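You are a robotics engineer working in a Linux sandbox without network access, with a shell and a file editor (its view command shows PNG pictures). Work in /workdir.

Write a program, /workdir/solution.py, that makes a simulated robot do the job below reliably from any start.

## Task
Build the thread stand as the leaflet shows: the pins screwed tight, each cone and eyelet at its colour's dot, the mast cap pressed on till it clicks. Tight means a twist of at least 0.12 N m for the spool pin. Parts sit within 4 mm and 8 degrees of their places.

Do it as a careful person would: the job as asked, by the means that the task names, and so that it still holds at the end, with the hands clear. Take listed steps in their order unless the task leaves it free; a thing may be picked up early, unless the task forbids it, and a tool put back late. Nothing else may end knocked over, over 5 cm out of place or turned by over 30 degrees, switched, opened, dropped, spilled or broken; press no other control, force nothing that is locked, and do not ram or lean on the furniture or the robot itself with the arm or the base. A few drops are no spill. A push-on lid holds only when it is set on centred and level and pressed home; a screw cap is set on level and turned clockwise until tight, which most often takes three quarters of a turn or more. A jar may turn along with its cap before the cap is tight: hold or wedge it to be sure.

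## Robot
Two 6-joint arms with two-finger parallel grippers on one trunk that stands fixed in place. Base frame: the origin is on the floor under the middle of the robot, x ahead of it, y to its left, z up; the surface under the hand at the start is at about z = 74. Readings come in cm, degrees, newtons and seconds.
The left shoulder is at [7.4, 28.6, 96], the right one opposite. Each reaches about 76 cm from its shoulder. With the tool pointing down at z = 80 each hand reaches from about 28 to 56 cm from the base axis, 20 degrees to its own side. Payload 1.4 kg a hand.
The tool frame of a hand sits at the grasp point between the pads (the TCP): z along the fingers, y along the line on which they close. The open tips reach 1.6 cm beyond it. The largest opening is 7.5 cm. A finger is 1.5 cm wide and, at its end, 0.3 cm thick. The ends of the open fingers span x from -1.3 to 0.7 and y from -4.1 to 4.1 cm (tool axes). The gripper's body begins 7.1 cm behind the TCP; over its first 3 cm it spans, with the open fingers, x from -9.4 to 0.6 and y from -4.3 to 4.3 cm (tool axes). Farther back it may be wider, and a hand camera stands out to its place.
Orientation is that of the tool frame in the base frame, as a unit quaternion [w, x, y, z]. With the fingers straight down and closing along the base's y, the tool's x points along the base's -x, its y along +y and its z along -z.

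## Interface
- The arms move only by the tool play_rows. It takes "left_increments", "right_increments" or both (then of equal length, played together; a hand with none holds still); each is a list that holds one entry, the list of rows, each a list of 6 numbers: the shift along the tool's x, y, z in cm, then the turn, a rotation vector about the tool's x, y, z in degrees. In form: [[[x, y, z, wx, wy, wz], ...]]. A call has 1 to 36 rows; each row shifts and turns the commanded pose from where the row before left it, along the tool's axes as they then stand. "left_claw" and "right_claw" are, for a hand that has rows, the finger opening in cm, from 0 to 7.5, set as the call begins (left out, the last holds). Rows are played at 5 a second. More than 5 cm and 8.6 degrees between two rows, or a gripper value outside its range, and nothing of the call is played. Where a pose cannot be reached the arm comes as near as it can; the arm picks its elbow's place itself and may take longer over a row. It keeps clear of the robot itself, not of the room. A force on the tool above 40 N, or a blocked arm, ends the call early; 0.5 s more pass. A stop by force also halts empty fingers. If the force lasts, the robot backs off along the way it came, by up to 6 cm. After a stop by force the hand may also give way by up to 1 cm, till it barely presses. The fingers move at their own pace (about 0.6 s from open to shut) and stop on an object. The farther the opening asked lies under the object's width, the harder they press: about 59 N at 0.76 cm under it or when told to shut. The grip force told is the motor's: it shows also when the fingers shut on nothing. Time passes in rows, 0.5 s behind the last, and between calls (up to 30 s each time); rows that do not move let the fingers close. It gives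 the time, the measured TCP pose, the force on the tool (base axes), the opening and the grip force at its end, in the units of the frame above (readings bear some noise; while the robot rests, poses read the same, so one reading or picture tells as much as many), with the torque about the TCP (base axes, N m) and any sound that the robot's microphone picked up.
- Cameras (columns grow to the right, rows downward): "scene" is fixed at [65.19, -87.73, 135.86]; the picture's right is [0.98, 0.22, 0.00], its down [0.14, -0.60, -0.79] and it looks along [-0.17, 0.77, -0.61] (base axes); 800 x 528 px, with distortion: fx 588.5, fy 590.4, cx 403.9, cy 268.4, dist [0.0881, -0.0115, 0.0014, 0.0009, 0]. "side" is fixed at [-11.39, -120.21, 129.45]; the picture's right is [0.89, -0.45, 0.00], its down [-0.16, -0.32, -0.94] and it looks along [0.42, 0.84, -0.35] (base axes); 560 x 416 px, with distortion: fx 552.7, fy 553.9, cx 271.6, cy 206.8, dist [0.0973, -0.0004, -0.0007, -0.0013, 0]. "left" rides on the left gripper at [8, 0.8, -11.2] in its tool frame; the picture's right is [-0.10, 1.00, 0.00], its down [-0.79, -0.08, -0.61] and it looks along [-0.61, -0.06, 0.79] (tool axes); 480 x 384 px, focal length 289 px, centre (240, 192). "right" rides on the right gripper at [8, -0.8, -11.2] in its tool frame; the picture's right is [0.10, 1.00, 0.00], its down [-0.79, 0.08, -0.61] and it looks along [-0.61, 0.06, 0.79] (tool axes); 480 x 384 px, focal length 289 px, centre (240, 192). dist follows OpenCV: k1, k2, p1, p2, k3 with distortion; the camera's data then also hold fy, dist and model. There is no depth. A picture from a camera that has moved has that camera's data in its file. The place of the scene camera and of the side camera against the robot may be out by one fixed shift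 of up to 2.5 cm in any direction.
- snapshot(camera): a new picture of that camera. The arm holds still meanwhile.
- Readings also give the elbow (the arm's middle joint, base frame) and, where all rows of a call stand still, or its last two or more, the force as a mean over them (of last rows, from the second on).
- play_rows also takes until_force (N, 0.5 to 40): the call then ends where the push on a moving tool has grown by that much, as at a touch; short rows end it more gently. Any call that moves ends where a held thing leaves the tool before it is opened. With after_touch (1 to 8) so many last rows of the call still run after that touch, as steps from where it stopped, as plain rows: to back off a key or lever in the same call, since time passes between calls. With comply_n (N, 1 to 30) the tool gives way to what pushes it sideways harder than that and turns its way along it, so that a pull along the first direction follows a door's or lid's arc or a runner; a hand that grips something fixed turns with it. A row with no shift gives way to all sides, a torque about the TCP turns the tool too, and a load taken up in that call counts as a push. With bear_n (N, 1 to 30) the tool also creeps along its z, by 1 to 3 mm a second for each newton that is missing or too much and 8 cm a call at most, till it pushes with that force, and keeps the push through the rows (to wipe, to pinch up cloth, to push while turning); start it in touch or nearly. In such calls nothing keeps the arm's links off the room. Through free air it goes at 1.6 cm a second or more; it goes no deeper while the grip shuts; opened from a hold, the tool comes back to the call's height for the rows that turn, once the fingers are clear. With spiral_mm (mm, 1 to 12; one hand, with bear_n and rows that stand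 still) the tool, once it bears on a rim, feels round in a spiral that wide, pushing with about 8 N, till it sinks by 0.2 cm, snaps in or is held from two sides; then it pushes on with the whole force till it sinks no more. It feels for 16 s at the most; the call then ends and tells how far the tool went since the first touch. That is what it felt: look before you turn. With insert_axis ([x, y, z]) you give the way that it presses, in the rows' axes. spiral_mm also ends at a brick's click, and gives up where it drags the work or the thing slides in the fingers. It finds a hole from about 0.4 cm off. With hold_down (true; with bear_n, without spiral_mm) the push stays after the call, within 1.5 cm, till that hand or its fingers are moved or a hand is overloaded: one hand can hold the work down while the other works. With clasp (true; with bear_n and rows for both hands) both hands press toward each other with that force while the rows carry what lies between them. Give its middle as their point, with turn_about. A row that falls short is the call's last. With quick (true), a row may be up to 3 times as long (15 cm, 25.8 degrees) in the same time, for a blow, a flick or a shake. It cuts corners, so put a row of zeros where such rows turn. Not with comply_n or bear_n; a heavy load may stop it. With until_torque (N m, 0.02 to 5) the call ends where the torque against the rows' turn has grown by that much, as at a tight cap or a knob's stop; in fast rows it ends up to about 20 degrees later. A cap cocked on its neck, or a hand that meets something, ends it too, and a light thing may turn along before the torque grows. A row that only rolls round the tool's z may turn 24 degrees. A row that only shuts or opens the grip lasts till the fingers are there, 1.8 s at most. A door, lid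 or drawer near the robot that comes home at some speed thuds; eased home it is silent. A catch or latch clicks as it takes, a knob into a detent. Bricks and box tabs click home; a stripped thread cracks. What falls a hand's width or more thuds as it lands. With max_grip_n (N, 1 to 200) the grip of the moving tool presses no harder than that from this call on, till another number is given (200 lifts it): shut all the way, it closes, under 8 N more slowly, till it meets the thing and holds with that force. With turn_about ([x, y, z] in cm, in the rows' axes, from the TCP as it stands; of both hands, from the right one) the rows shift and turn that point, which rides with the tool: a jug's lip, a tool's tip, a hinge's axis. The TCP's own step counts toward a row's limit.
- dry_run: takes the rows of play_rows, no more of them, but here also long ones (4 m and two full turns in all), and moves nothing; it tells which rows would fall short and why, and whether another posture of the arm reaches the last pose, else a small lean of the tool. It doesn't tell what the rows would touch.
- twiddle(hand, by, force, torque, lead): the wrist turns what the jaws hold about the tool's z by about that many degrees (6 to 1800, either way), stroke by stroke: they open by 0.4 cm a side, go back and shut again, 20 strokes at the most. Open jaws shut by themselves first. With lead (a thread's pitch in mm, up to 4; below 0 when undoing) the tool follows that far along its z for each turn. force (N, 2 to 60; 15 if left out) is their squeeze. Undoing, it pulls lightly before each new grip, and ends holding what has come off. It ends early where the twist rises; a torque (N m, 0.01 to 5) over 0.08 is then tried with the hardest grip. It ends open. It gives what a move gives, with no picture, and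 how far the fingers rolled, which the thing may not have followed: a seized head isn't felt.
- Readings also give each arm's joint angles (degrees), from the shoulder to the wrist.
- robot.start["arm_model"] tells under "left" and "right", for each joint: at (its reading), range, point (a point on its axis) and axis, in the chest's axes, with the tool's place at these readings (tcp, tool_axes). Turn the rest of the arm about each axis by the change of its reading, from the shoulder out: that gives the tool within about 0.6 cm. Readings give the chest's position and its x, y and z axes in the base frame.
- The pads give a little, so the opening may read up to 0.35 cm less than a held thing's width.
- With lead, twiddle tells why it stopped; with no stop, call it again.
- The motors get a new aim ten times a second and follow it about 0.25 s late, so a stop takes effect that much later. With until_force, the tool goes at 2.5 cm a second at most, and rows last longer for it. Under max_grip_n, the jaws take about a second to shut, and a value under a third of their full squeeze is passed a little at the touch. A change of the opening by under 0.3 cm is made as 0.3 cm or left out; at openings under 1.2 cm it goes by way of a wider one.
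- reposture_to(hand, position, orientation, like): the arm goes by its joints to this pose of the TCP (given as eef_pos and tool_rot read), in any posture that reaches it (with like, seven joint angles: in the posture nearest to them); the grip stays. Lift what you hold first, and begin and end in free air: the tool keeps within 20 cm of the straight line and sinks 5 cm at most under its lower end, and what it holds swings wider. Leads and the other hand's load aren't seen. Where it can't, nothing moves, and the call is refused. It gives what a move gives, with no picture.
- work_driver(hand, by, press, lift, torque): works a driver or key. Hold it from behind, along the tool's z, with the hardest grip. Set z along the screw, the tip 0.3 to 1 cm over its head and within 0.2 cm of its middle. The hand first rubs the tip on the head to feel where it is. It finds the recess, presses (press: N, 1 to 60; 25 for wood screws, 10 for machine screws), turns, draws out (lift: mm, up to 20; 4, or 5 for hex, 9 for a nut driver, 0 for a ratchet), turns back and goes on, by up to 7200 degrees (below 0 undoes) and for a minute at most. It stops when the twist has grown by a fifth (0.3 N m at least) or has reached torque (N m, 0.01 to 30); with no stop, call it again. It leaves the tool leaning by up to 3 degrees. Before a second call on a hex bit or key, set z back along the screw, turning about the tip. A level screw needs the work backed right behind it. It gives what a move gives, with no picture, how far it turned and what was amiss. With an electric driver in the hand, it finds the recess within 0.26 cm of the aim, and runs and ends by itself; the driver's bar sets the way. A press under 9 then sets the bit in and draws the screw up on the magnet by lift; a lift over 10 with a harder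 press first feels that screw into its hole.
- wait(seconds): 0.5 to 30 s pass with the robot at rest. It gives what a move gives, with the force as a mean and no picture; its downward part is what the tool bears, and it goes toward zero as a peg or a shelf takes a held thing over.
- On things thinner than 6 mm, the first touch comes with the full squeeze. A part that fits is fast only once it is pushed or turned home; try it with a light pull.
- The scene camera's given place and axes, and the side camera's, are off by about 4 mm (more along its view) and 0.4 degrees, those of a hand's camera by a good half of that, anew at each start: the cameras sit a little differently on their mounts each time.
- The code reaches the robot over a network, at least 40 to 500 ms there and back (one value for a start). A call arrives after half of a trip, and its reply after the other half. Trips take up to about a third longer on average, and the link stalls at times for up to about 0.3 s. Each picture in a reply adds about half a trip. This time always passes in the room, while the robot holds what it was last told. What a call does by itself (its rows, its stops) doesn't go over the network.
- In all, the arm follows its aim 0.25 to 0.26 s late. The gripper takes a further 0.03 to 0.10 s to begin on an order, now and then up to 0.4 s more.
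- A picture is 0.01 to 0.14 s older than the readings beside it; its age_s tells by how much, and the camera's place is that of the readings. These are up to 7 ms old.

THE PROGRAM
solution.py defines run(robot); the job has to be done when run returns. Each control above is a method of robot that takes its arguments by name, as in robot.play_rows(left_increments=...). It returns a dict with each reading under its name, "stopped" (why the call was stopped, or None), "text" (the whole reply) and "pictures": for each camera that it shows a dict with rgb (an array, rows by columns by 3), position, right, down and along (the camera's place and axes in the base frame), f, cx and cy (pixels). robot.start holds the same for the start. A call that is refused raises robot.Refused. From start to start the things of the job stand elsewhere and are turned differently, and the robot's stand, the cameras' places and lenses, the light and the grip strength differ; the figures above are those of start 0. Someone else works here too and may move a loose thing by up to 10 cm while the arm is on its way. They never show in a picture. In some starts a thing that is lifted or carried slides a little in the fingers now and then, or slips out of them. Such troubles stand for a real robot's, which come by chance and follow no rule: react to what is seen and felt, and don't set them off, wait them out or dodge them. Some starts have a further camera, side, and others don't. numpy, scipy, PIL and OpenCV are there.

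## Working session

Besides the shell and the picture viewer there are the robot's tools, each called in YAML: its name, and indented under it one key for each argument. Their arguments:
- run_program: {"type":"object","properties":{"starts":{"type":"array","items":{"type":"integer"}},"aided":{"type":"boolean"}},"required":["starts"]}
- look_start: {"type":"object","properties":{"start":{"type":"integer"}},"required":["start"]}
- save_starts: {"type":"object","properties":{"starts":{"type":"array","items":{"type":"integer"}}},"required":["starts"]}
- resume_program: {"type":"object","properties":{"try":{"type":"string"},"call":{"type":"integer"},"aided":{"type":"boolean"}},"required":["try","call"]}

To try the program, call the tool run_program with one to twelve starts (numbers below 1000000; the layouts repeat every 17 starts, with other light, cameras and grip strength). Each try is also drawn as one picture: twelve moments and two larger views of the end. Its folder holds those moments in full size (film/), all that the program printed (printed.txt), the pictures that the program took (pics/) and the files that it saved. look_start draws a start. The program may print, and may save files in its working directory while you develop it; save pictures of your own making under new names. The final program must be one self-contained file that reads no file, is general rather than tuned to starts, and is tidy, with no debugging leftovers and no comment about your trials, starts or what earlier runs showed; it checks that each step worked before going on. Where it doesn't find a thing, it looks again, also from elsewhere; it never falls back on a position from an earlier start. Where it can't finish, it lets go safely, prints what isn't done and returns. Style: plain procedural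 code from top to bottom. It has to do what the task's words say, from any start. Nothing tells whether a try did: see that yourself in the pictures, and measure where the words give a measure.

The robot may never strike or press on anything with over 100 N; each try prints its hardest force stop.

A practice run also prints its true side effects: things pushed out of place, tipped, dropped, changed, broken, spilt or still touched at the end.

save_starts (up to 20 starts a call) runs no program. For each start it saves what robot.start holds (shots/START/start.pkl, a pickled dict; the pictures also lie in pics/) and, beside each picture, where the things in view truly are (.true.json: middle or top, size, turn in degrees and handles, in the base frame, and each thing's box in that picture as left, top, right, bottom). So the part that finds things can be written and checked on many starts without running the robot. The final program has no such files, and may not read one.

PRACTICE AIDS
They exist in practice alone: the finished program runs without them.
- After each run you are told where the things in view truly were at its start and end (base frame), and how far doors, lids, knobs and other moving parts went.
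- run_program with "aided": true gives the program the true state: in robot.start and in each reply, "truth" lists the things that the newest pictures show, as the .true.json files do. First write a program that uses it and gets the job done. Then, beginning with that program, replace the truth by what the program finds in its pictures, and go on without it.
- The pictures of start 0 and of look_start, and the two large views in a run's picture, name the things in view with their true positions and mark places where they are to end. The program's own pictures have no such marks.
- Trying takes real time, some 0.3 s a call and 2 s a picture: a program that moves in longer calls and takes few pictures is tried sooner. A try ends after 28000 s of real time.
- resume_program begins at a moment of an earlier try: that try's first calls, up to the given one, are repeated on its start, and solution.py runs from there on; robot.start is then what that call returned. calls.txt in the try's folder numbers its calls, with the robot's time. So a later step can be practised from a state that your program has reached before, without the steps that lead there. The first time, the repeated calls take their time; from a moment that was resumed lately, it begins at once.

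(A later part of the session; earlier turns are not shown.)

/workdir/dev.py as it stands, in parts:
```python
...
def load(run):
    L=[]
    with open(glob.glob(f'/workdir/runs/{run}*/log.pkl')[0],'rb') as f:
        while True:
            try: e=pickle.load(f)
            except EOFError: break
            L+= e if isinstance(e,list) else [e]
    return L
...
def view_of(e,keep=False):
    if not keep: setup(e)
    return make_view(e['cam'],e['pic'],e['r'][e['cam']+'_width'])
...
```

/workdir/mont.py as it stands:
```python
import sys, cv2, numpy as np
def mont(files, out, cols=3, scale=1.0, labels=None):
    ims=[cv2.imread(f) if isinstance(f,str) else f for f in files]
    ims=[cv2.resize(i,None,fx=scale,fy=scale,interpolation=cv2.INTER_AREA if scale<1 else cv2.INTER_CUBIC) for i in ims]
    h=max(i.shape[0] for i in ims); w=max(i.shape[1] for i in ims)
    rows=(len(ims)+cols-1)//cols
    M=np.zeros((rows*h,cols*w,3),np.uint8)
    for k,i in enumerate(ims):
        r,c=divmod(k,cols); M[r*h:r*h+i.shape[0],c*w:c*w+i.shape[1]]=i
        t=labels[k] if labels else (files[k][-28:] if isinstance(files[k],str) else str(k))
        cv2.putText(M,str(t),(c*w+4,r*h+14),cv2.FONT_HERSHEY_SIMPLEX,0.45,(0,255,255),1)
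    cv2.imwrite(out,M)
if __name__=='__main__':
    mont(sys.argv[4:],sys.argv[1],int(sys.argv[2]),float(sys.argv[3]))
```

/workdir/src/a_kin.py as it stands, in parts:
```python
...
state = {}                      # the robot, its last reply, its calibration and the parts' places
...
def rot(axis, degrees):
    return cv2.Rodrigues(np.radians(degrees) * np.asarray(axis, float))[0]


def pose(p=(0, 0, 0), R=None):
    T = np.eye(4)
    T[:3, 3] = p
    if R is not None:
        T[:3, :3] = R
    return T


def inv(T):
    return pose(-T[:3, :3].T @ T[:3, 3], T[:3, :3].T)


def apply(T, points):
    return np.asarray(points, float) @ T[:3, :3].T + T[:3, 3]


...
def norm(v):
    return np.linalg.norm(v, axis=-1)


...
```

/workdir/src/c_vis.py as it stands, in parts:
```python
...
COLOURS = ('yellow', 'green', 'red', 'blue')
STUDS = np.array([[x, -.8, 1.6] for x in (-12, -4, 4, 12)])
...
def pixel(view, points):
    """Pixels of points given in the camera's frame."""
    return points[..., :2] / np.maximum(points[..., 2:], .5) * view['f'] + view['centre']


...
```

run_program:
  starts: [17,18,19,20,21,22,23,24,25]
  aided: true

```text
start 17: the program ran to its end; ended at 72 s after 64 calls; force stops 0; side effects: none; picture: runs/021_start17/film.png
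truly, at the start (base frame, cm): thread stand base middle [58.2, -10.9, 76.2], turned 71.0 degrees; cone holder middle [37.8, 31.8, 76.2], turned -94.0 degrees; thread cone middle [60.1, -53.2, 79.5], turned 54.0 degrees; cone holder middle [32.2, 10.8, 76.2], turned -100.0 degrees; thread cone middle [46.3, -50.6, 79.5], turned 136.0 degrees; cone holder middle [48.8, 24.2, 76.2], turned 138.0 degrees; thread cone middle [61.6, -34.1, 79.5], turned -16.0 degrees; cone holder middle [35.9, 0.9, 76.2], turned -5.0 degrees; thread cone middle [57.5, -42.8, 79.5], turned -113.0 degrees; mast tube middle [35.7, -39.7, 81.0], turned -91.0 degrees; mast extension middle [35.6, -46.1, 81.1], turned -91.0 degrees; thread guide middle [35.0, -18.6, 74.7], turned -98.0 degrees; spool pin middle [42.5, -7.6, 74.7], turned 118.0 degrees; spool pin middle [41.0, 14.3, 74.7], turned 31.0 degrees; spool pin middle [52.2, 12.7, 74.7], turned 92.0 degrees; spool pin middle [35.7, 22.8, 74.7], turned -118.0 degrees
truly, at the end (base frame, cm): thread stand base middle [58.2, -10.9, 76.2], turned 71.0 degrees; cone holder middle [37.8, 31.8, 76.2], turned -94.0 degrees; thread cone middle [60.1, -53.2, 79.5], turned 54.0 degrees; cone holder middle [32.2, 10.8, 76.2], turned -100.0 degrees; thread cone middle [46.3, -50.6, 79.5], turned 136.0 degrees; cone holder middle [48.8, 24.2, 76.2], turned 138.0 degrees; thread cone middle [61.6, -34.1, 79.5], turned -16.0 degrees; cone holder middle [35.9, 0.9, 76.2], turned -5.0 degrees; thread cone middle [57.5, -42.8, 79.5], turned -113.0 degrees; mast tube middle [35.7, -39.7, 81.0], turned -91.0 degrees; mast extension middle [35.6, -46.1, 81.1], turned -91.0 degrees; thread guide middle [35.0, -18.6, 74.7], turned -98.0 degrees; spool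 pin middle [42.5, -7.6, 74.7], turned 118.0 degrees; spool pin middle [41.0, 14.3, 74.7], turned 31.0 degrees; spool pin middle [52.2, 12.7, 74.7], turned 92.0 degrees; spool pin middle [35.7, 22.8, 74.7], turned -118.0 degrees
  !! left hand out of reach, approached as far as the arm can row 3 (row 3: joint 4 at its end (1 is at the shoulder); short by 1.2 cm and 2.0 degrees)
  !! right hand out of reach, approached as far as the arm can row 3 (row 3: joint 4 at its end (1 is at the shoulder); short by 1.2 cm and 2.0 degrees)
[96 93 82 86 84 79 81 86 76 91 83 88 85 85 86 85] [ 0.09 -0.02]

start 18: the program ran to its end; ended at 93 s after 64 calls; force stops 0; side effects: none; picture: runs/021_start18/film.png
truly, at the start (base frame, cm): thread stand base middle [58.3, -14.3, 76.2], turned 103.0 degrees; cone holder middle [50.9, 23.1, 76.2], turned 5.0 degrees; thread cone middle [57.3, -62.2, 79.5], turned 98.0 degrees; cone holder middle [32.5, -0.3, 76.2], turned 16.0 degrees; thread cone middle [41.9, -55.0, 79.5], turned -34.0 degrees; cone holder middle [43.1, 18.2, 76.2], turned 3.0 degrees; thread cone middle [58.8, -38.1, 79.5], turned -119.0 degrees; cone holder middle [71.9, 12.1, 76.2], turned 89.0 degrees; thread cone middle [49.4, -43.6, 79.5], turned -57.0 degrees; mast tube middle [39.1, -36.1, 81.0], turned -106.0 degrees; mast extension middle [37.4, -42.3, 81.1], turned -106.0 degrees; thread guide middle [39.4, -15.5, 74.7], turned -90.0 degrees; spool pin middle [41.1, 4.2, 74.7], turned -113.0 degrees; spool pin middle [36.4, 9.5, 74.7], turned -52.0 degrees; spool pin middle [31.9, 15.4, 74.7], turned -20.0 degrees; spool pin middle [37.0, 29.3, 74.7], turned 168.0 degrees
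truly, at the end (base frame, cm): thread stand base middle [58.3, -14.3, 76.2], turned 103.0 degrees; cone holder middle [50.9, 23.1, 76.2], turned 5.0 degrees; thread cone middle [57.3, -62.2, 79.5], turned 98.0 degrees; cone holder middle [32.5, -0.3, 76.2], turned 16.0 degrees; thread cone middle [41.9, -55.0, 79.5], turned -34.0 degrees; cone holder middle [43.1, 18.2, 76.2], turned 3.0 degrees; thread cone middle [58.8, -38.1, 79.5], turned -119.0 degrees; cone holder middle [71.9, 12.1, 76.2], turned 89.0 degrees; thread cone middle [49.4, -43.6, 79.5], turned -57.0 degrees; mast tube middle [39.1, -36.1, 81.0], turned -106.0 degrees; mast extension middle [37.4, -42.3, 81.1], turned -106.0 degrees; thread guide middle [39.4, -15.5, 74.7], turned -90.0 degrees; spool pin middle [41.1, 4.2, 74.7], turned -113.0 degrees; spool pin middle [36.4, 9.5, 74.7], turned -52.0 degrees; spool pin middle [31.9, 15.4, 74.7], turned -20.0 degrees; spool pin middle [37.0, 29.3, 74.7], turned 168.0 degrees
  !! left hand out of reach, approached as far as the arm can row 3 (row 3: joint 4 at its end (1 is at the shoulder); short by 1.2 cm and 2.0 degrees)
  !! right hand out of reach, approached as far as the arm can row 3 (row 3: joint 4 at its end (1 is at the shoulder); short by 1.1 cm and 2.0 degrees)
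[96 95 85 85 86 84 77 79 82 94 89 92 94 88 87 84] [-0.    0.04]

start 19: the program ran to its end; ended at 84 s after 64 calls; force stops 0; side effects: none; picture: runs/021_start19/film.png
truly, at the start (base frame, cm): thread stand base middle [54.5, -8.5, 76.2], turned -81.0 degrees; cone holder middle [37.6, 20.9, 76.2], turned -60.0 degrees; thread cone middle [56.2, -45.7, 79.5], turned -140.0 degrees; cone holder middle [49.5, 21.2, 76.2], turned 3.0 degrees; thread cone middle [38.7, -42.9, 79.5], turned -98.0 degrees; cone holder middle [29.8, 39.0, 76.2], turned -5.0 degrees; thread cone middle [70.0, -34.8, 79.5], turned -19.0 degrees; cone holder middle [61.3, 23.7, 76.2], turned -102.0 degrees; thread cone middle [51.9, -31.7, 79.5], turned -40.0 degrees; mast tube middle [28.2, -38.6, 81.0], turned -73.0 degrees; mast extension middle [30.1, -44.7, 81.1], turned -73.0 degrees; thread guide middle [35.3, -8.7, 74.7], turned 87.0 degrees; spool pin middle [29.0, 10.4, 74.7], turned -53.0 degrees; spool pin middle [27.6, 20.8, 74.7], turned -168.0 degrees; spool pin middle [31.3, 32.2, 74.7], turned -175.0 degrees; spool pin middle [47.5, 43.0, 74.7], turned -74.0 degrees
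truly, at the end (base frame, cm): thread stand base middle [54.5, -8.5, 76.2], turned -81.0 degrees; cone holder middle [37.6, 20.9, 76.2], turned -60.0 degrees; thread cone middle [56.2, -45.7, 79.5], turned -140.0 degrees; cone holder middle [49.5, 21.2, 76.2], turned 3.0 degrees; thread cone middle [38.7, -42.9, 79.5], turned -98.0 degrees; cone holder middle [29.8, 39.0, 76.2], turned -5.0 degrees; thread cone middle [70.0, -34.8, 79.5], turned -19.0 degrees; cone holder middle [61.3, 23.7, 76.2], turned -102.0 degrees; thread cone middle [51.9, -31.7, 79.5], turned -40.0 degrees; mast tube middle [28.2, -38.6, 81.0], turned -73.0 degrees; mast extension middle [30.1, -44.7, 81.1], turned -73.0 degrees; thread guide middle [35.3, -8.7, 74.7], turned 87.0 degrees; spool pin middle [29.0, 10.4, 74.7], turned -53.0 degrees; spool pin middle [27.6, 20.8, 74.7], turned -168.0 degrees; spool pin middle [31.3, 32.2, 74.7], turned -175.0 degrees; spool pin middle [47.5, 43.0, 74.7], turned -74.0 degrees
  !! left hand out of reach, approached as far as the arm can row 3 (row 3: joint 4 at its end (1 is at the shoulder); short by 1.2 cm and 2.0 degrees)
  !! right hand out of reach, approached as far as the arm can row 3 (row 3: joint 4 at its end (1 is at the shoulder); short by 1.1 cm and 2.0 degrees)
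[98 60 91 93 94 91 85 86 78 96 78 95 94 95 91 88] [ 0.12 -0.17]

start 20: the program ran to its end; ended at 80 s after 64 calls; force stops 0; side effects: none; picture: runs/021_start20/film.png
truly, at the start (base frame, cm): thread stand base middle [65.5, -3.3, 76.2], turned -81.0 degrees; cone holder middle [36.9, 10.1, 76.2], turned -92.0 degrees; thread cone middle [70.6, -26.2, 79.5], turned -93.0 degrees; cone holder middle [49.4, 42.5, 76.2], turned -157.0 degrees; thread cone middle [61.5, -44.5, 79.5], turned 35.0 degrees; cone holder middle [63.6, 22.2, 76.2], turned -21.0 degrees; thread cone middle [62.0, -27.0, 79.5], turned -86.0 degrees; cone holder middle [67.9, 41.0, 76.2], turned -46.0 degrees; thread cone middle [50.5, -17.4, 79.5], turned 61.0 degrees; mast tube middle [38.5, -24.7, 81.0], turned -80.0 degrees; mast extension middle [39.6, -31.0, 81.1], turned -80.0 degrees; thread guide middle [42.6, -1.0, 74.7], turned -90.0 degrees; spool pin middle [48.7, 11.8, 74.7], turned 137.0 degrees; spool pin middle [47.1, 20.1, 74.7], turned 37.0 degrees; spool pin middle [40.1, 21.3, 74.7], turned -77.0 degrees; spool pin middle [44.0, 33.1, 74.7], turned -45.0 degrees
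truly, at the end (base frame, cm): thread stand base middle [65.5, -3.3, 76.2], turned -81.0 degrees; cone holder middle [36.9, 10.1, 76.2], turned -92.0 degrees; thread cone middle [70.6, -26.2, 79.5], turned -93.0 degrees; cone holder middle [49.4, 42.5, 76.2], turned -157.0 degrees; thread cone middle [61.5, -44.5, 79.5], turned 35.0 degrees; cone holder middle [63.6, 22.2, 76.2], turned -21.0 degrees; thread cone middle [62.0, -27.0, 79.5], turned -86.0 degrees; cone holder middle [67.9, 41.0, 76.2], turned -46.0 degrees; thread cone middle [50.5, -17.4, 79.5], turned 61.0 degrees; mast tube middle [38.5, -24.7, 81.0], turned -80.0 degrees; mast extension middle [39.6, -31.0, 81.1], turned -80.0 degrees; thread guide middle [42.6, -1.0, 74.7], turned -90.0 degrees; spool pin middle [48.7, 11.8, 74.7], turned 137.0 degrees; spool pin middle [47.1, 20.1, 74.7], turned 37.0 degrees; spool pin middle [40.1, 21.3, 74.7], turned -77.0 degrees; spool pin middle [44.0, 33.1, 74.7], turned -45.0 degrees
  !! left hand out of reach, approached as far as the arm can row 3 (row 3: joint 4 at its end (1 is at the shoulder); short by 1.2 cm and 2.0 degrees)
  !! right hand out of reach, approached as far as the arm can row 3 (row 3: joint 4 at its end (1 is at the shoulder); short by 1.2 cm and 2.0 degrees)
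[99 92 90 91 94 84 86 83 88 93 81 94 81 93 96 94] [ 0.14 -0.24]

start 21: the program ran to its end; ended at 90 s after 64 calls; force stops 0; side effects: none; picture: runs/021_start21/film.png
truly, at the start (base frame, cm): thread stand base middle [52.1, 2.9, 76.2], turned -84.0 degrees; cone holder middle [53.4, 37.4, 76.2], turned 85.0 degrees; thread cone middle [65.6, -32.5, 79.5], turned 102.0 degrees; cone holder middle [37.8, 38.9, 76.2], turned -44.0 degrees; thread cone middle [44.5, -43.8, 79.5], turned -108.0 degrees; cone holder middle [57.2, 48.5, 76.2], turned -159.0 degrees; thread cone middle [61.6, -22.1, 79.5], turned -80.0 degrees; cone holder middle [63.3, 29.8, 76.2], turned 43.0 degrees; thread cone middle [52.6, -26.0, 79.5], turned 151.0 degrees; mast tube middle [35.9, -31.3, 81.0], turned -90.0 degrees; mast extension middle [35.8, -37.7, 81.1], turned -90.0 degrees; thread guide middle [37.3, -13.6, 74.7], turned 86.0 degrees; spool pin middle [37.6, 19.2, 74.7], turned -91.0 degrees; spool pin middle [28.7, 22.1, 74.7], turned -131.0 degrees; spool pin middle [44.1, 29.4, 74.7], turned 31.0 degrees; spool pin middle [46.1, 43.6, 74.7], turned -97.0 degrees
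truly, at the end (base frame, cm): thread stand base middle [52.1, 2.9, 76.2], turned -84.0 degrees; cone holder middle [53.4, 37.4, 76.2], turned 85.0 degrees; thread cone middle [65.6, -32.5, 79.5], turned 102.0 degrees; cone holder middle [37.8, 38.9, 76.2], turned -44.0 degrees; thread cone middle [44.5, -43.8, 79.5], turned -108.0 degrees; cone holder middle [57.2, 48.5, 76.2], turned -159.0 degrees; thread cone middle [61.6, -22.1, 79.5], turned -80.0 degrees; cone holder middle [63.3, 29.8, 76.2], turned 43.0 degrees; thread cone middle [52.6, -26.0, 79.5], turned 151.0 degrees; mast tube middle [35.9, -31.3, 81.0], turned -90.0 degrees; mast extension middle [35.8, -37.7, 81.1], turned -90.0 degrees; thread guide middle [37.3, -13.6, 74.7], turned 86.0 degrees; spool pin middle [37.6, 19.2, 74.7], turned -91.0 degrees; spool pin middle [28.7, 22.1, 74.7], turned -131.0 degrees; spool pin middle [44.1, 29.4, 74.7], turned 31.0 degrees; spool pin middle [46.1, 43.6, 74.7], turned -97.0 degrees
  !! left hand out of reach, approached as far as the arm can row 3 (row 3: joint 4 at its end (1 is at the shoulder); short by 1.2 cm and 2.0 degrees)
  !! right hand out of reach, approached as far as the arm can row 3 (row 3: joint 4 at its end (1 is at the shoulder); short by 1.1 cm and 2.0 degrees)
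[98 99 93 92 97 93 92 90 88 91 82 89 91 93 93 87] [ 0.12 -0.07]

start 22: the program ran to its end; ended at 103 s after 64 calls; force stops 0; side effects: none; picture: runs/021_start22/film.png
truly, at the start (base frame, cm): thread stand base middle [56.0, -3.0, 76.2], turned -87.0 degrees; cone holder middle [42.8, 34.5, 76.2], turned -78.0 degrees; thread cone middle [73.6, -44.8, 79.5], turned 18.0 degrees; cone holder middle [53.2, 25.4, 76.2], turned 106.0 degrees; thread cone middle [60.1, -38.3, 79.5], turned 73.0 degrees; cone holder middle [69.4, 6.7, 76.2], turned -133.0 degrees; thread cone middle [61.0, -27.9, 79.5], turned 44.0 degrees; cone holder middle [67.5, 42.2, 76.2], turned -126.0 degrees; thread cone middle [48.0, -29.1, 79.5], turned 53.0 degrees; mast tube middle [37.6, -30.5, 81.0], turned -94.0 degrees; mast extension middle [37.2, -36.9, 81.1], turned -94.0 degrees; thread guide middle [39.8, -4.0, 74.7], turned -67.0 degrees; spool pin middle [40.6, 14.8, 74.7], turned 119.0 degrees; spool pin middle [44.1, 26.2, 78.0], turned -53.0 degrees; spool pin middle [38.3, 24.2, 74.7], turned 35.0 degrees; spool pin middle [51.2, 43.7, 74.7], turned 138.0 degrees
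truly, at the end (base frame, cm): thread stand base middle [56.0, -3.0, 76.2], turned -87.0 degrees; cone holder middle [42.8, 34.5, 76.2], turned -78.0 degrees; thread cone middle [73.6, -44.8, 79.5], turned 18.0 degrees; cone holder middle [53.2, 25.4, 76.2], turned 106.0 degrees; thread cone middle [60.1, -38.3, 79.5], turned 73.0 degrees; cone holder middle [69.4, 6.7, 76.2], turned -133.0 degrees; thread cone middle [61.0, -27.9, 79.5], turned 44.0 degrees; cone holder middle [67.5, 42.2, 76.2], turned -126.0 degrees; thread cone middle [48.0, -29.1, 79.5], turned 53.0 degrees; mast tube middle [37.6, -30.5, 81.0], turned -94.0 degrees; mast extension middle [37.2, -36.9, 81.1], turned -94.0 degrees; thread guide middle [39.8, -4.0, 74.7], turned -67.0 degrees; spool pin middle [40.6, 14.8, 74.7], turned 119.0 degrees; spool pin middle [44.1, 26.2, 78.0], turned -53.0 degrees; spool pin middle [38.3, 24.2, 74.7], turned 35.0 degrees; spool pin middle [51.2, 43.7, 74.7], turned 138.0 degrees
  !! left hand out of reach, approached as far as the arm can row 3 (row 3: joint 4 at its end (1 is at the shoulder); short by 1.1 cm and 2.0 degrees)
  !! right hand out of reach, approached as far as the arm can row 3 (row 3: joint 4 at its end (1 is at the shoulder); short by 0.9 cm and 2.0 degrees)
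[99 96 94 96 94 93 94 94 89 93 70 87 96 95 94 95] [ 0.07 -0.11]

start 23: the program ran to its end; ended at 81 s after 64 calls; force stops 0; side effects: none; picture: runs/021_start23/film.png
truly, at the start (base frame, cm): thread stand base middle [59.7, -6.9, 76.2], turned -91.0 degrees; cone holder middle [78.5, 24.8, 76.2], turned 115.0 degrees; thread cone middle [59.1, -29.2, 79.5], turned -6.0 degrees; cone holder middle [45.0, 6.8, 76.2], turned 82.0 degrees; thread cone middle [53.3, -47.2, 79.5], turned -7.0 degrees; cone holder middle [55.9, 37.8, 76.2], turned -115.0 degrees; thread cone middle [69.5, -32.5, 79.5], turned -94.0 degrees; cone holder middle [43.7, 44.1, 76.2], turned -53.0 degrees; thread cone middle [51.5, -30.0, 79.5], turned -175.0 degrees; mast tube middle [42.2, -32.5, 81.0], turned -80.0 degrees; mast extension middle [43.3, -38.8, 81.1], turned -80.0 degrees; thread guide middle [40.1, -11.7, 74.7], turned -75.0 degrees; spool pin middle [55.3, 18.2, 74.7], turned -6.0 degrees; spool pin middle [48.1, 25.1, 74.7], turned -90.0 degrees; spool pin middle [38.5, 20.5, 74.7], turned -19.0 degrees; spool pin middle [36.0, 29.9, 74.7], turned -87.0 degrees
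truly, at the end (base frame, cm): thread stand base middle [59.7, -6.9, 76.2], turned -91.0 degrees; cone holder middle [78.5, 24.8, 76.2], turned 115.0 degrees; thread cone middle [59.1, -29.2, 79.5], turned -6.0 degrees; cone holder middle [45.0, 6.8, 76.2], turned 82.0 degrees; thread cone middle [53.3, -47.2, 79.5], turned -7.0 degrees; cone holder middle [55.9, 37.8, 76.2], turned -115.0 degrees; thread cone middle [69.5, -32.5, 79.5], turned -94.0 degrees; cone holder middle [43.7, 44.1, 76.2], turned -53.0 degrees; thread cone middle [51.5, -30.0, 79.5], turned -175.0 degrees; mast tube middle [42.2, -32.5, 81.0], turned -80.0 degrees; mast extension middle [43.3, -38.8, 81.1], turned -80.0 degrees; thread guide middle [40.1, -11.7, 74.7], turned -75.0 degrees; spool pin middle [55.3, 18.2, 74.7], turned -6.0 degrees; spool pin middle [48.1, 25.1, 74.7], turned -90.0 degrees; spool pin middle [38.5, 20.5, 74.7], turned -19.0 degrees; spool pin middle [36.0, 29.9, 74.7], turned -87.0 degrees
  !! left hand out of reach, approached as far as the arm can row 3 (row 3: joint 4 at its end (1 is at the shoulder); short by 1.2 cm and 2.0 degrees)
  !! right hand out of reach, approached as far as the arm can row 3 (row 3: joint 4 at its end (1 is at the shoulder); short by 1.2 cm and 2.0 degrees)
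[ 98 100  94  95  97  94  91  93  92  91  66  85  88  93  93  89] [ 0.07 -0.  ]

start 24: the program ran to its end; ended at 93 s after 64 calls; force stops 0; side effects: none; picture: runs/021_start24/film.png
truly, at the start (base frame, cm): thread stand base middle [47.7, -8.0, 76.2], turned -94.0 degrees; cone holder middle [56.4, 23.2, 76.2], turned -176.0 degrees; thread cone middle [60.0, -47.0, 79.5], turned 135.0 degrees; cone holder middle [30.7, 24.5, 76.2], turned -80.0 degrees; thread cone middle [41.2, -44.5, 79.5], turned -11.0 degrees; cone holder middle [51.7, 36.3, 76.2], turned 179.0 degrees; thread cone middle [53.9, -36.0, 79.5], turned 13.0 degrees; cone holder middle [61.7, -11.5, 76.2], turned -70.0 degrees; thread cone middle [45.4, -31.2, 79.5], turned -75.0 degrees; mast tube middle [29.8, -38.3, 81.0], turned -66.0 degrees; mast extension middle [32.4, -44.2, 81.1], turned -66.0 degrees; thread guide middle [30.1, -12.0, 74.7], turned -124.0 degrees; spool pin middle [33.3, 5.7, 74.7], turned -40.0 degrees; spool pin middle [27.6, 14.5, 74.7], turned 40.0 degrees; spool pin middle [37.2, 13.6, 74.7], turned 2.0 degrees; spool pin middle [33.1, 35.1, 74.7], turned 25.0 degrees
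truly, at the end (base frame, cm): thread stand base middle [47.7, -8.0, 76.2], turned -94.0 degrees; cone holder middle [56.4, 23.2, 76.2], turned -176.0 degrees; thread cone middle [60.0, -47.0, 79.5], turned 135.0 degrees; cone holder middle [30.7, 24.5, 76.2], turned -80.0 degrees; thread cone middle [41.2, -44.5, 79.5], turned -11.0 degrees; cone holder middle [51.7, 36.3, 76.2], turned 179.0 degrees; thread cone middle [53.9, -36.0, 79.5], turned 13.0 degrees; cone holder middle [61.7, -11.5, 76.2], turned -70.0 degrees; thread cone middle [45.4, -31.2, 79.5], turned -75.0 degrees; mast tube middle [29.8, -38.3, 81.0], turned -66.0 degrees; mast extension middle [32.4, -44.2, 81.1], turned -66.0 degrees; thread guide middle [30.1, -12.0, 74.7], turned -124.0 degrees; spool pin middle [33.3, 5.7, 74.7], turned -40.0 degrees; spool pin middle [27.6, 14.5, 74.7], turned 40.0 degrees; spool pin middle [37.2, 13.6, 74.7], turned 2.0 degrees; spool pin middle [33.1, 35.1, 74.7], turned 25.0 degrees
  !! left hand out of reach, approached as far as the arm can row 3 (row 3: joint 4 at its end (1 is at the shoulder); short by 1.2 cm and 2.0 degrees)
  !! right hand out of reach, approached as far as the arm can row 3 (row 3: joint 4 at its end (1 is at the shoulder); short by 1.2 cm and 2.0 degrees)
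[98 88 94 95 94 94 89 91 91 90 70 92 90 93 93 95] [0.13 0.11]

start 25: the program ran to its end; ended at 87 s after 64 calls; force stops 0; side effects: none; picture: runs/021_start25/film.png
truly, at the start (base frame, cm): thread stand base middle [54.1, -18.2, 76.2], turned 76.0 degrees; cone holder middle [38.6, 5.1, 76.2], turned 75.0 degrees; thread cone middle [74.9, -45.0, 79.5], turned -2.0 degrees; cone holder middle [72.7, 11.2, 76.2], turned 140.0 degrees; thread cone middle [61.0, -51.0, 79.5], turned 125.0 degrees; cone holder middle [44.3, 32.9, 76.2], turned -126.0 degrees; thread cone middle [60.2, -41.4, 79.5], turned 94.0 degrees; cone holder middle [62.2, 6.1, 76.2], turned -135.0 degrees; thread cone middle [47.6, -47.8, 79.5], turned -126.0 degrees; mast tube middle [35.1, -43.3, 81.0], turned -97.0 degrees; mast extension middle [34.3, -49.6, 81.1], turned -97.0 degrees; thread guide middle [34.9, -14.0, 74.7], turned -94.0 degrees; spool pin middle [48.4, 4.2, 74.7], turned -24.0 degrees; spool pin middle [46.5, 18.6, 74.7], turned -88.0 degrees; spool pin middle [37.2, 17.1, 74.7], turned -168.0 degrees; spool pin middle [30.8, 29.9, 74.7], turned -146.0 degrees
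truly, at the end (base frame, cm): thread stand base middle [54.1, -18.2, 76.2], turned 76.0 degrees; cone holder middle [38.6, 5.1, 76.2], turned 75.0 degrees; thread cone middle [74.9, -45.0, 79.5], turned -2.0 degrees; cone holder middle [72.7, 11.2, 76.2], turned 140.0 degrees; thread cone middle [61.0, -51.0, 79.5], turned 125.0 degrees; cone holder middle [44.3, 32.9, 76.2], turned -126.0 degrees; thread cone middle [60.2, -41.4, 79.5], turned 94.0 degrees; cone holder middle [62.2, 6.1, 76.2], turned -135.0 degrees; thread cone middle [47.6, -47.8, 79.5], turned -126.0 degrees; mast tube middle [35.1, -43.3, 81.0], turned -97.0 degrees; mast extension middle [34.3, -49.6, 81.1], turned -97.0 degrees; thread guide middle [34.9, -14.0, 74.7], turned -94.0 degrees; spool pin middle [48.4, 4.2, 74.7], turned -24.0 degrees; spool pin middle [46.5, 18.6, 74.7], turned -88.0 degrees; spool pin middle [37.2, 17.1, 74.7], turned -168.0 degrees; spool pin middle [30.8, 29.9, 74.7], turned -146.0 degrees
  !! left hand out of reach, approached as far as the arm can row 3 (row 3: joint 4 at its end (1 is at the shoulder); short by 1.2 cm and 2.0 degrees)
  !! right hand out of reach, approached as far as the arm can row 3 (row 3: joint 4 at its end (1 is at the shoulder); short by 1.2 cm and 2.0 degrees)
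[99 95 92 88 86 89 88 89 88 95 82 96 86 86 93 86] [ 0.15 -0.16]
```

```bash
cd /workdir && cat > f7.py <<'E'
from dev import *
ims=[];lab=[]
for s in range(17,26):
    L=load(f'021_start{s}')
    for i in (3,13): ims.append(L[i]['pic']['rgb'][:300,:,::-1].copy()); lab.append(f'{s} {i}')
mont(ims,'v/a.png',4,1,lab)
E
python3 f7.py
```

```text
(no output)
```

View /workdir/v/a.png

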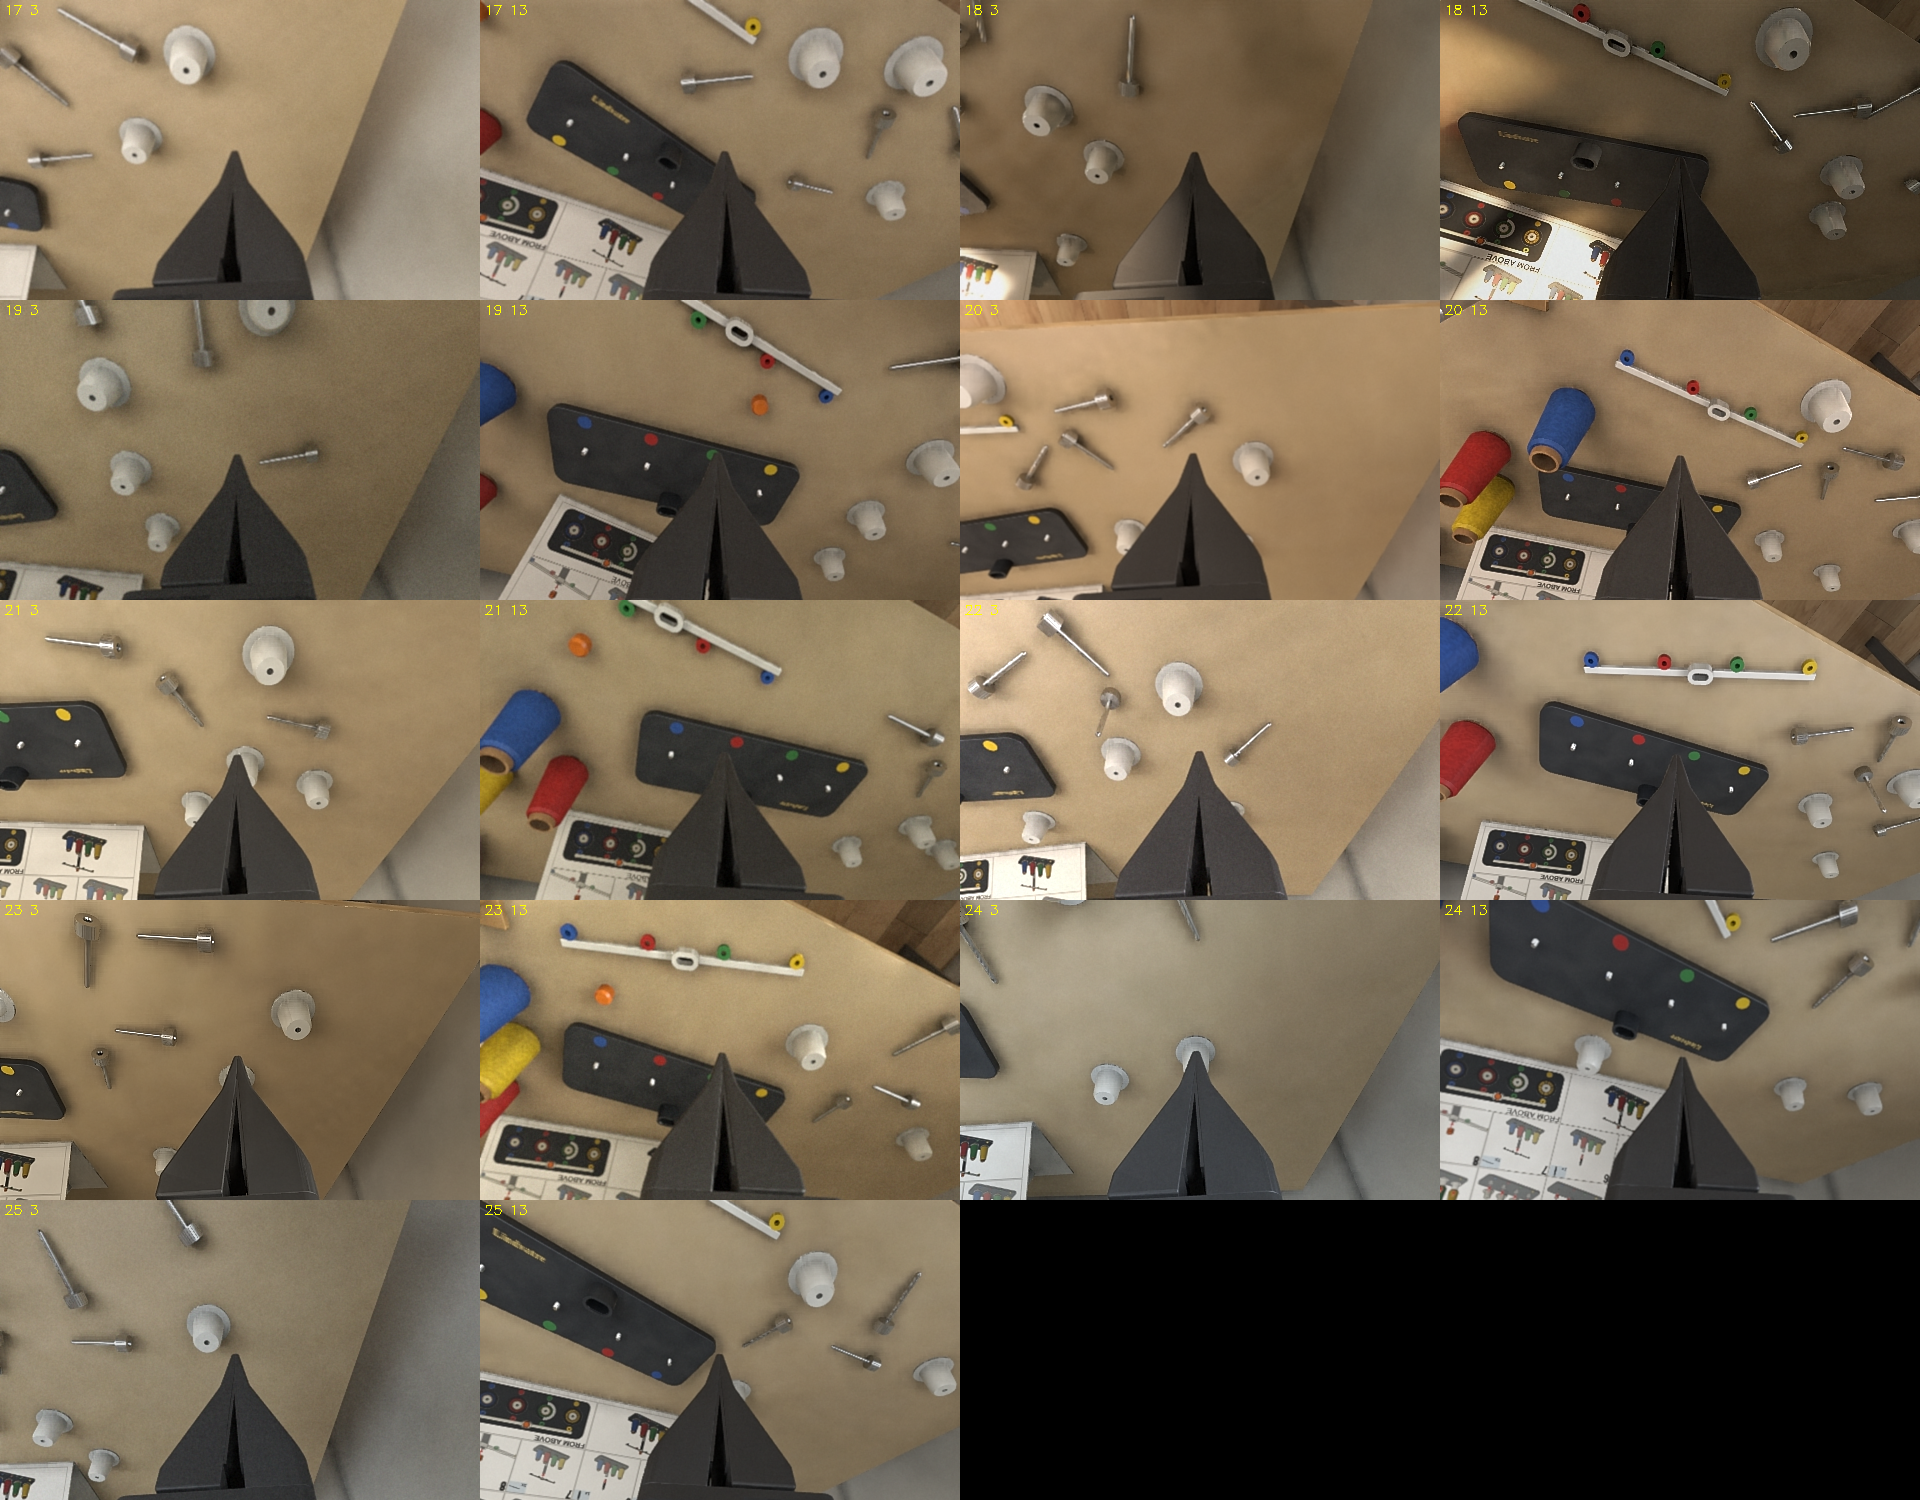

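```bash
cd /workdir && cat >> dev.py <<'E'
def survey_of(run):
    L=load(run); st=pickle.load(open(glob.glob(f'/workdir/runs/{run}*/cal.pkl')[0],'rb')); state.update(st); state['reply']=L[-1]['r']
    return [view_of(e,True) for e in L if e['tag'] in('survey','cal')],L
def truth_parts(truth):
    P=[]
    for t in truth:
        n=t['name'].split()[-1]; x,y,z=t['centre']
        P.append(dict(kind=n,pose=pose((x,y,z),rot(Z,t['yaw'])@rot(Y,t['tilt']))@pose((0,.4*(n=='guide'),-t['size'][2]/2))))
    return P
E
cat > f8.py <<'E'
from dev import *
import collections
S=collections.defaultdict(list)
for s in range(17,26):
    V,L=survey_of(f'021_start{s}'); P=truth_parts(state['truth0']); G=[p for p in P if p['kind']=='guide'][0]['pose']
    pts=[(c+' dot',apply(state['base'],[x,-5,1.6])) for c,x in zip(COLOURS,STUDS[:,0])]+[(c+' eye',apply(G,[x+.5,-1.04,.6])) for c,x in zip(COLOURS,STUDS[:,0])]
    pts+=[('plate',apply(state['base'],[x,-3,1.6])) for x in(-8,0,8)]+[('bar',apply(G,[x,0,.6])) for x in(-8,8)]+[('table',apply(G,[0,3,0]))]
    pts+=[(n,apply(p['pose'],[0,0,z])) for p in P for n,z in(('holder',2),('extension',7),('tube',8)) if p['kind']==n]
    pts+=[(COLOURS[k]+' cone',apply(p['pose'],[0,0,4])) for k,p in enumerate([p for p in P if p['kind']=='cone'])]
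    for v in V:
        for n,p in pts:
            c=apply(inv(v['eye']),p); u=np.round(pixel(v,c)).astype(int)
            if c[2]>5 and norm(c)<48 and 2<u[0]<478 and 2<u[1]<300 and not v['mask'][u[1],u[0]]:
                S[n].append(cv2.cvtColor(v['rgb'][u[1]:u[1]+1,u[0]:u[0]+1].astype(np.float32),cv2.COLOR_RGB2HSV)[0,0])
for n,a in S.items():
    a=np.array(a); a[:,0]=(a[:,0]+60)%360-60; print(n,len(a),*[np.percentile(a[:,k],[3,15,50,85,97]).round(2 if k==1 else 0) for k in range(3)])
E
python3 f8.py
```

```text
holder 152 [ 29.  32.  41.  73. 192.] [0.01 0.04 0.12 0.2  0.27] [124. 154. 184. 215. 247.]
red dot 151 [-0.  1.  3.  5. 13.] [0.49 0.62 0.69 0.73 0.75] [106. 133. 147. 174. 190.]
blue dot 121 [ 31. 220. 221. 224. 235.] [0.15 0.46 0.56 0.61 0.65] [ 55. 104. 122. 154. 171.]
plate 445 [-27.  20.  40. 213. 240.] [0.02 0.04 0.08 0.16 0.31] [39. 46. 57. 69. 82.]
yellow eye 80 [40. 44. 47. 49. 51.] [0.26 0.47 0.68 0.78 0.86] [ 87. 129. 183. 223. 255.]
green eye 92 [ 45.  93. 114. 127. 143.] [0.13 0.25 0.4  0.46 0.53] [ 52.  83. 114. 148. 188.]
bar 182 [ 26.  32.  41.  83. 204.] [0.01 0.03 0.1  0.15 0.24] [116. 165. 202. 230. 254.]
table 104 [31. 33. 36. 39. 41.] [0.09 0.23 0.32 0.39 0.43] [ 91. 144. 160. 185. 206.]
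red eye 93 [-1.  1.  4.  8. 24.] [0.18 0.42 0.68 0.75 0.83] [ 83. 116. 154. 188. 201.]
blue eye 83 [ 29. 220. 222. 226. 237.] [0.12 0.34 0.52 0.61 0.86] [ 75.  98. 124. 163. 206.]
tube 30 [29. 30. 34. 38. 70.] [0.04 0.25 0.3  0.35 0.37] [ 97. 109. 126. 148. 165.]
yellow dot 114 [42. 44. 46. 48. 51.] [0.63 0.7  0.77 0.8  0.83] [144. 164. 184. 213. 222.]
extension 25 [23. 25. 33. 40. 44.] [0.11 0.14 0.2  0.26 0.29] [ 48.  53.  62.  81. 126.]
green cone 16 [116. 119. 123. 130. 132.] [0.46 0.47 0.48 0.49 0.51] [104. 110. 122. 146. 163.]
green dot 150 [ 77. 109. 117. 126. 132.] [0.31 0.38 0.44 0.47 0.49] [ 67.  91. 106. 127. 140.]
yellow cone 23 [  3.  31.  46.  48. 115.] [0.44 0.53 0.76 0.8  0.84] [107. 139. 159. 201. 222.]
red cone 42 [  1.   1.   3.  23. 221.] [0.45 0.59 0.74 0.77 0.79] [ 75. 120. 138. 158. 243.]
blue cone 62 [218. 219. 220. 222. 222.] [0.53 0.54 0.6  0.64 0.66] [ 93. 106. 122. 153. 183.]
```

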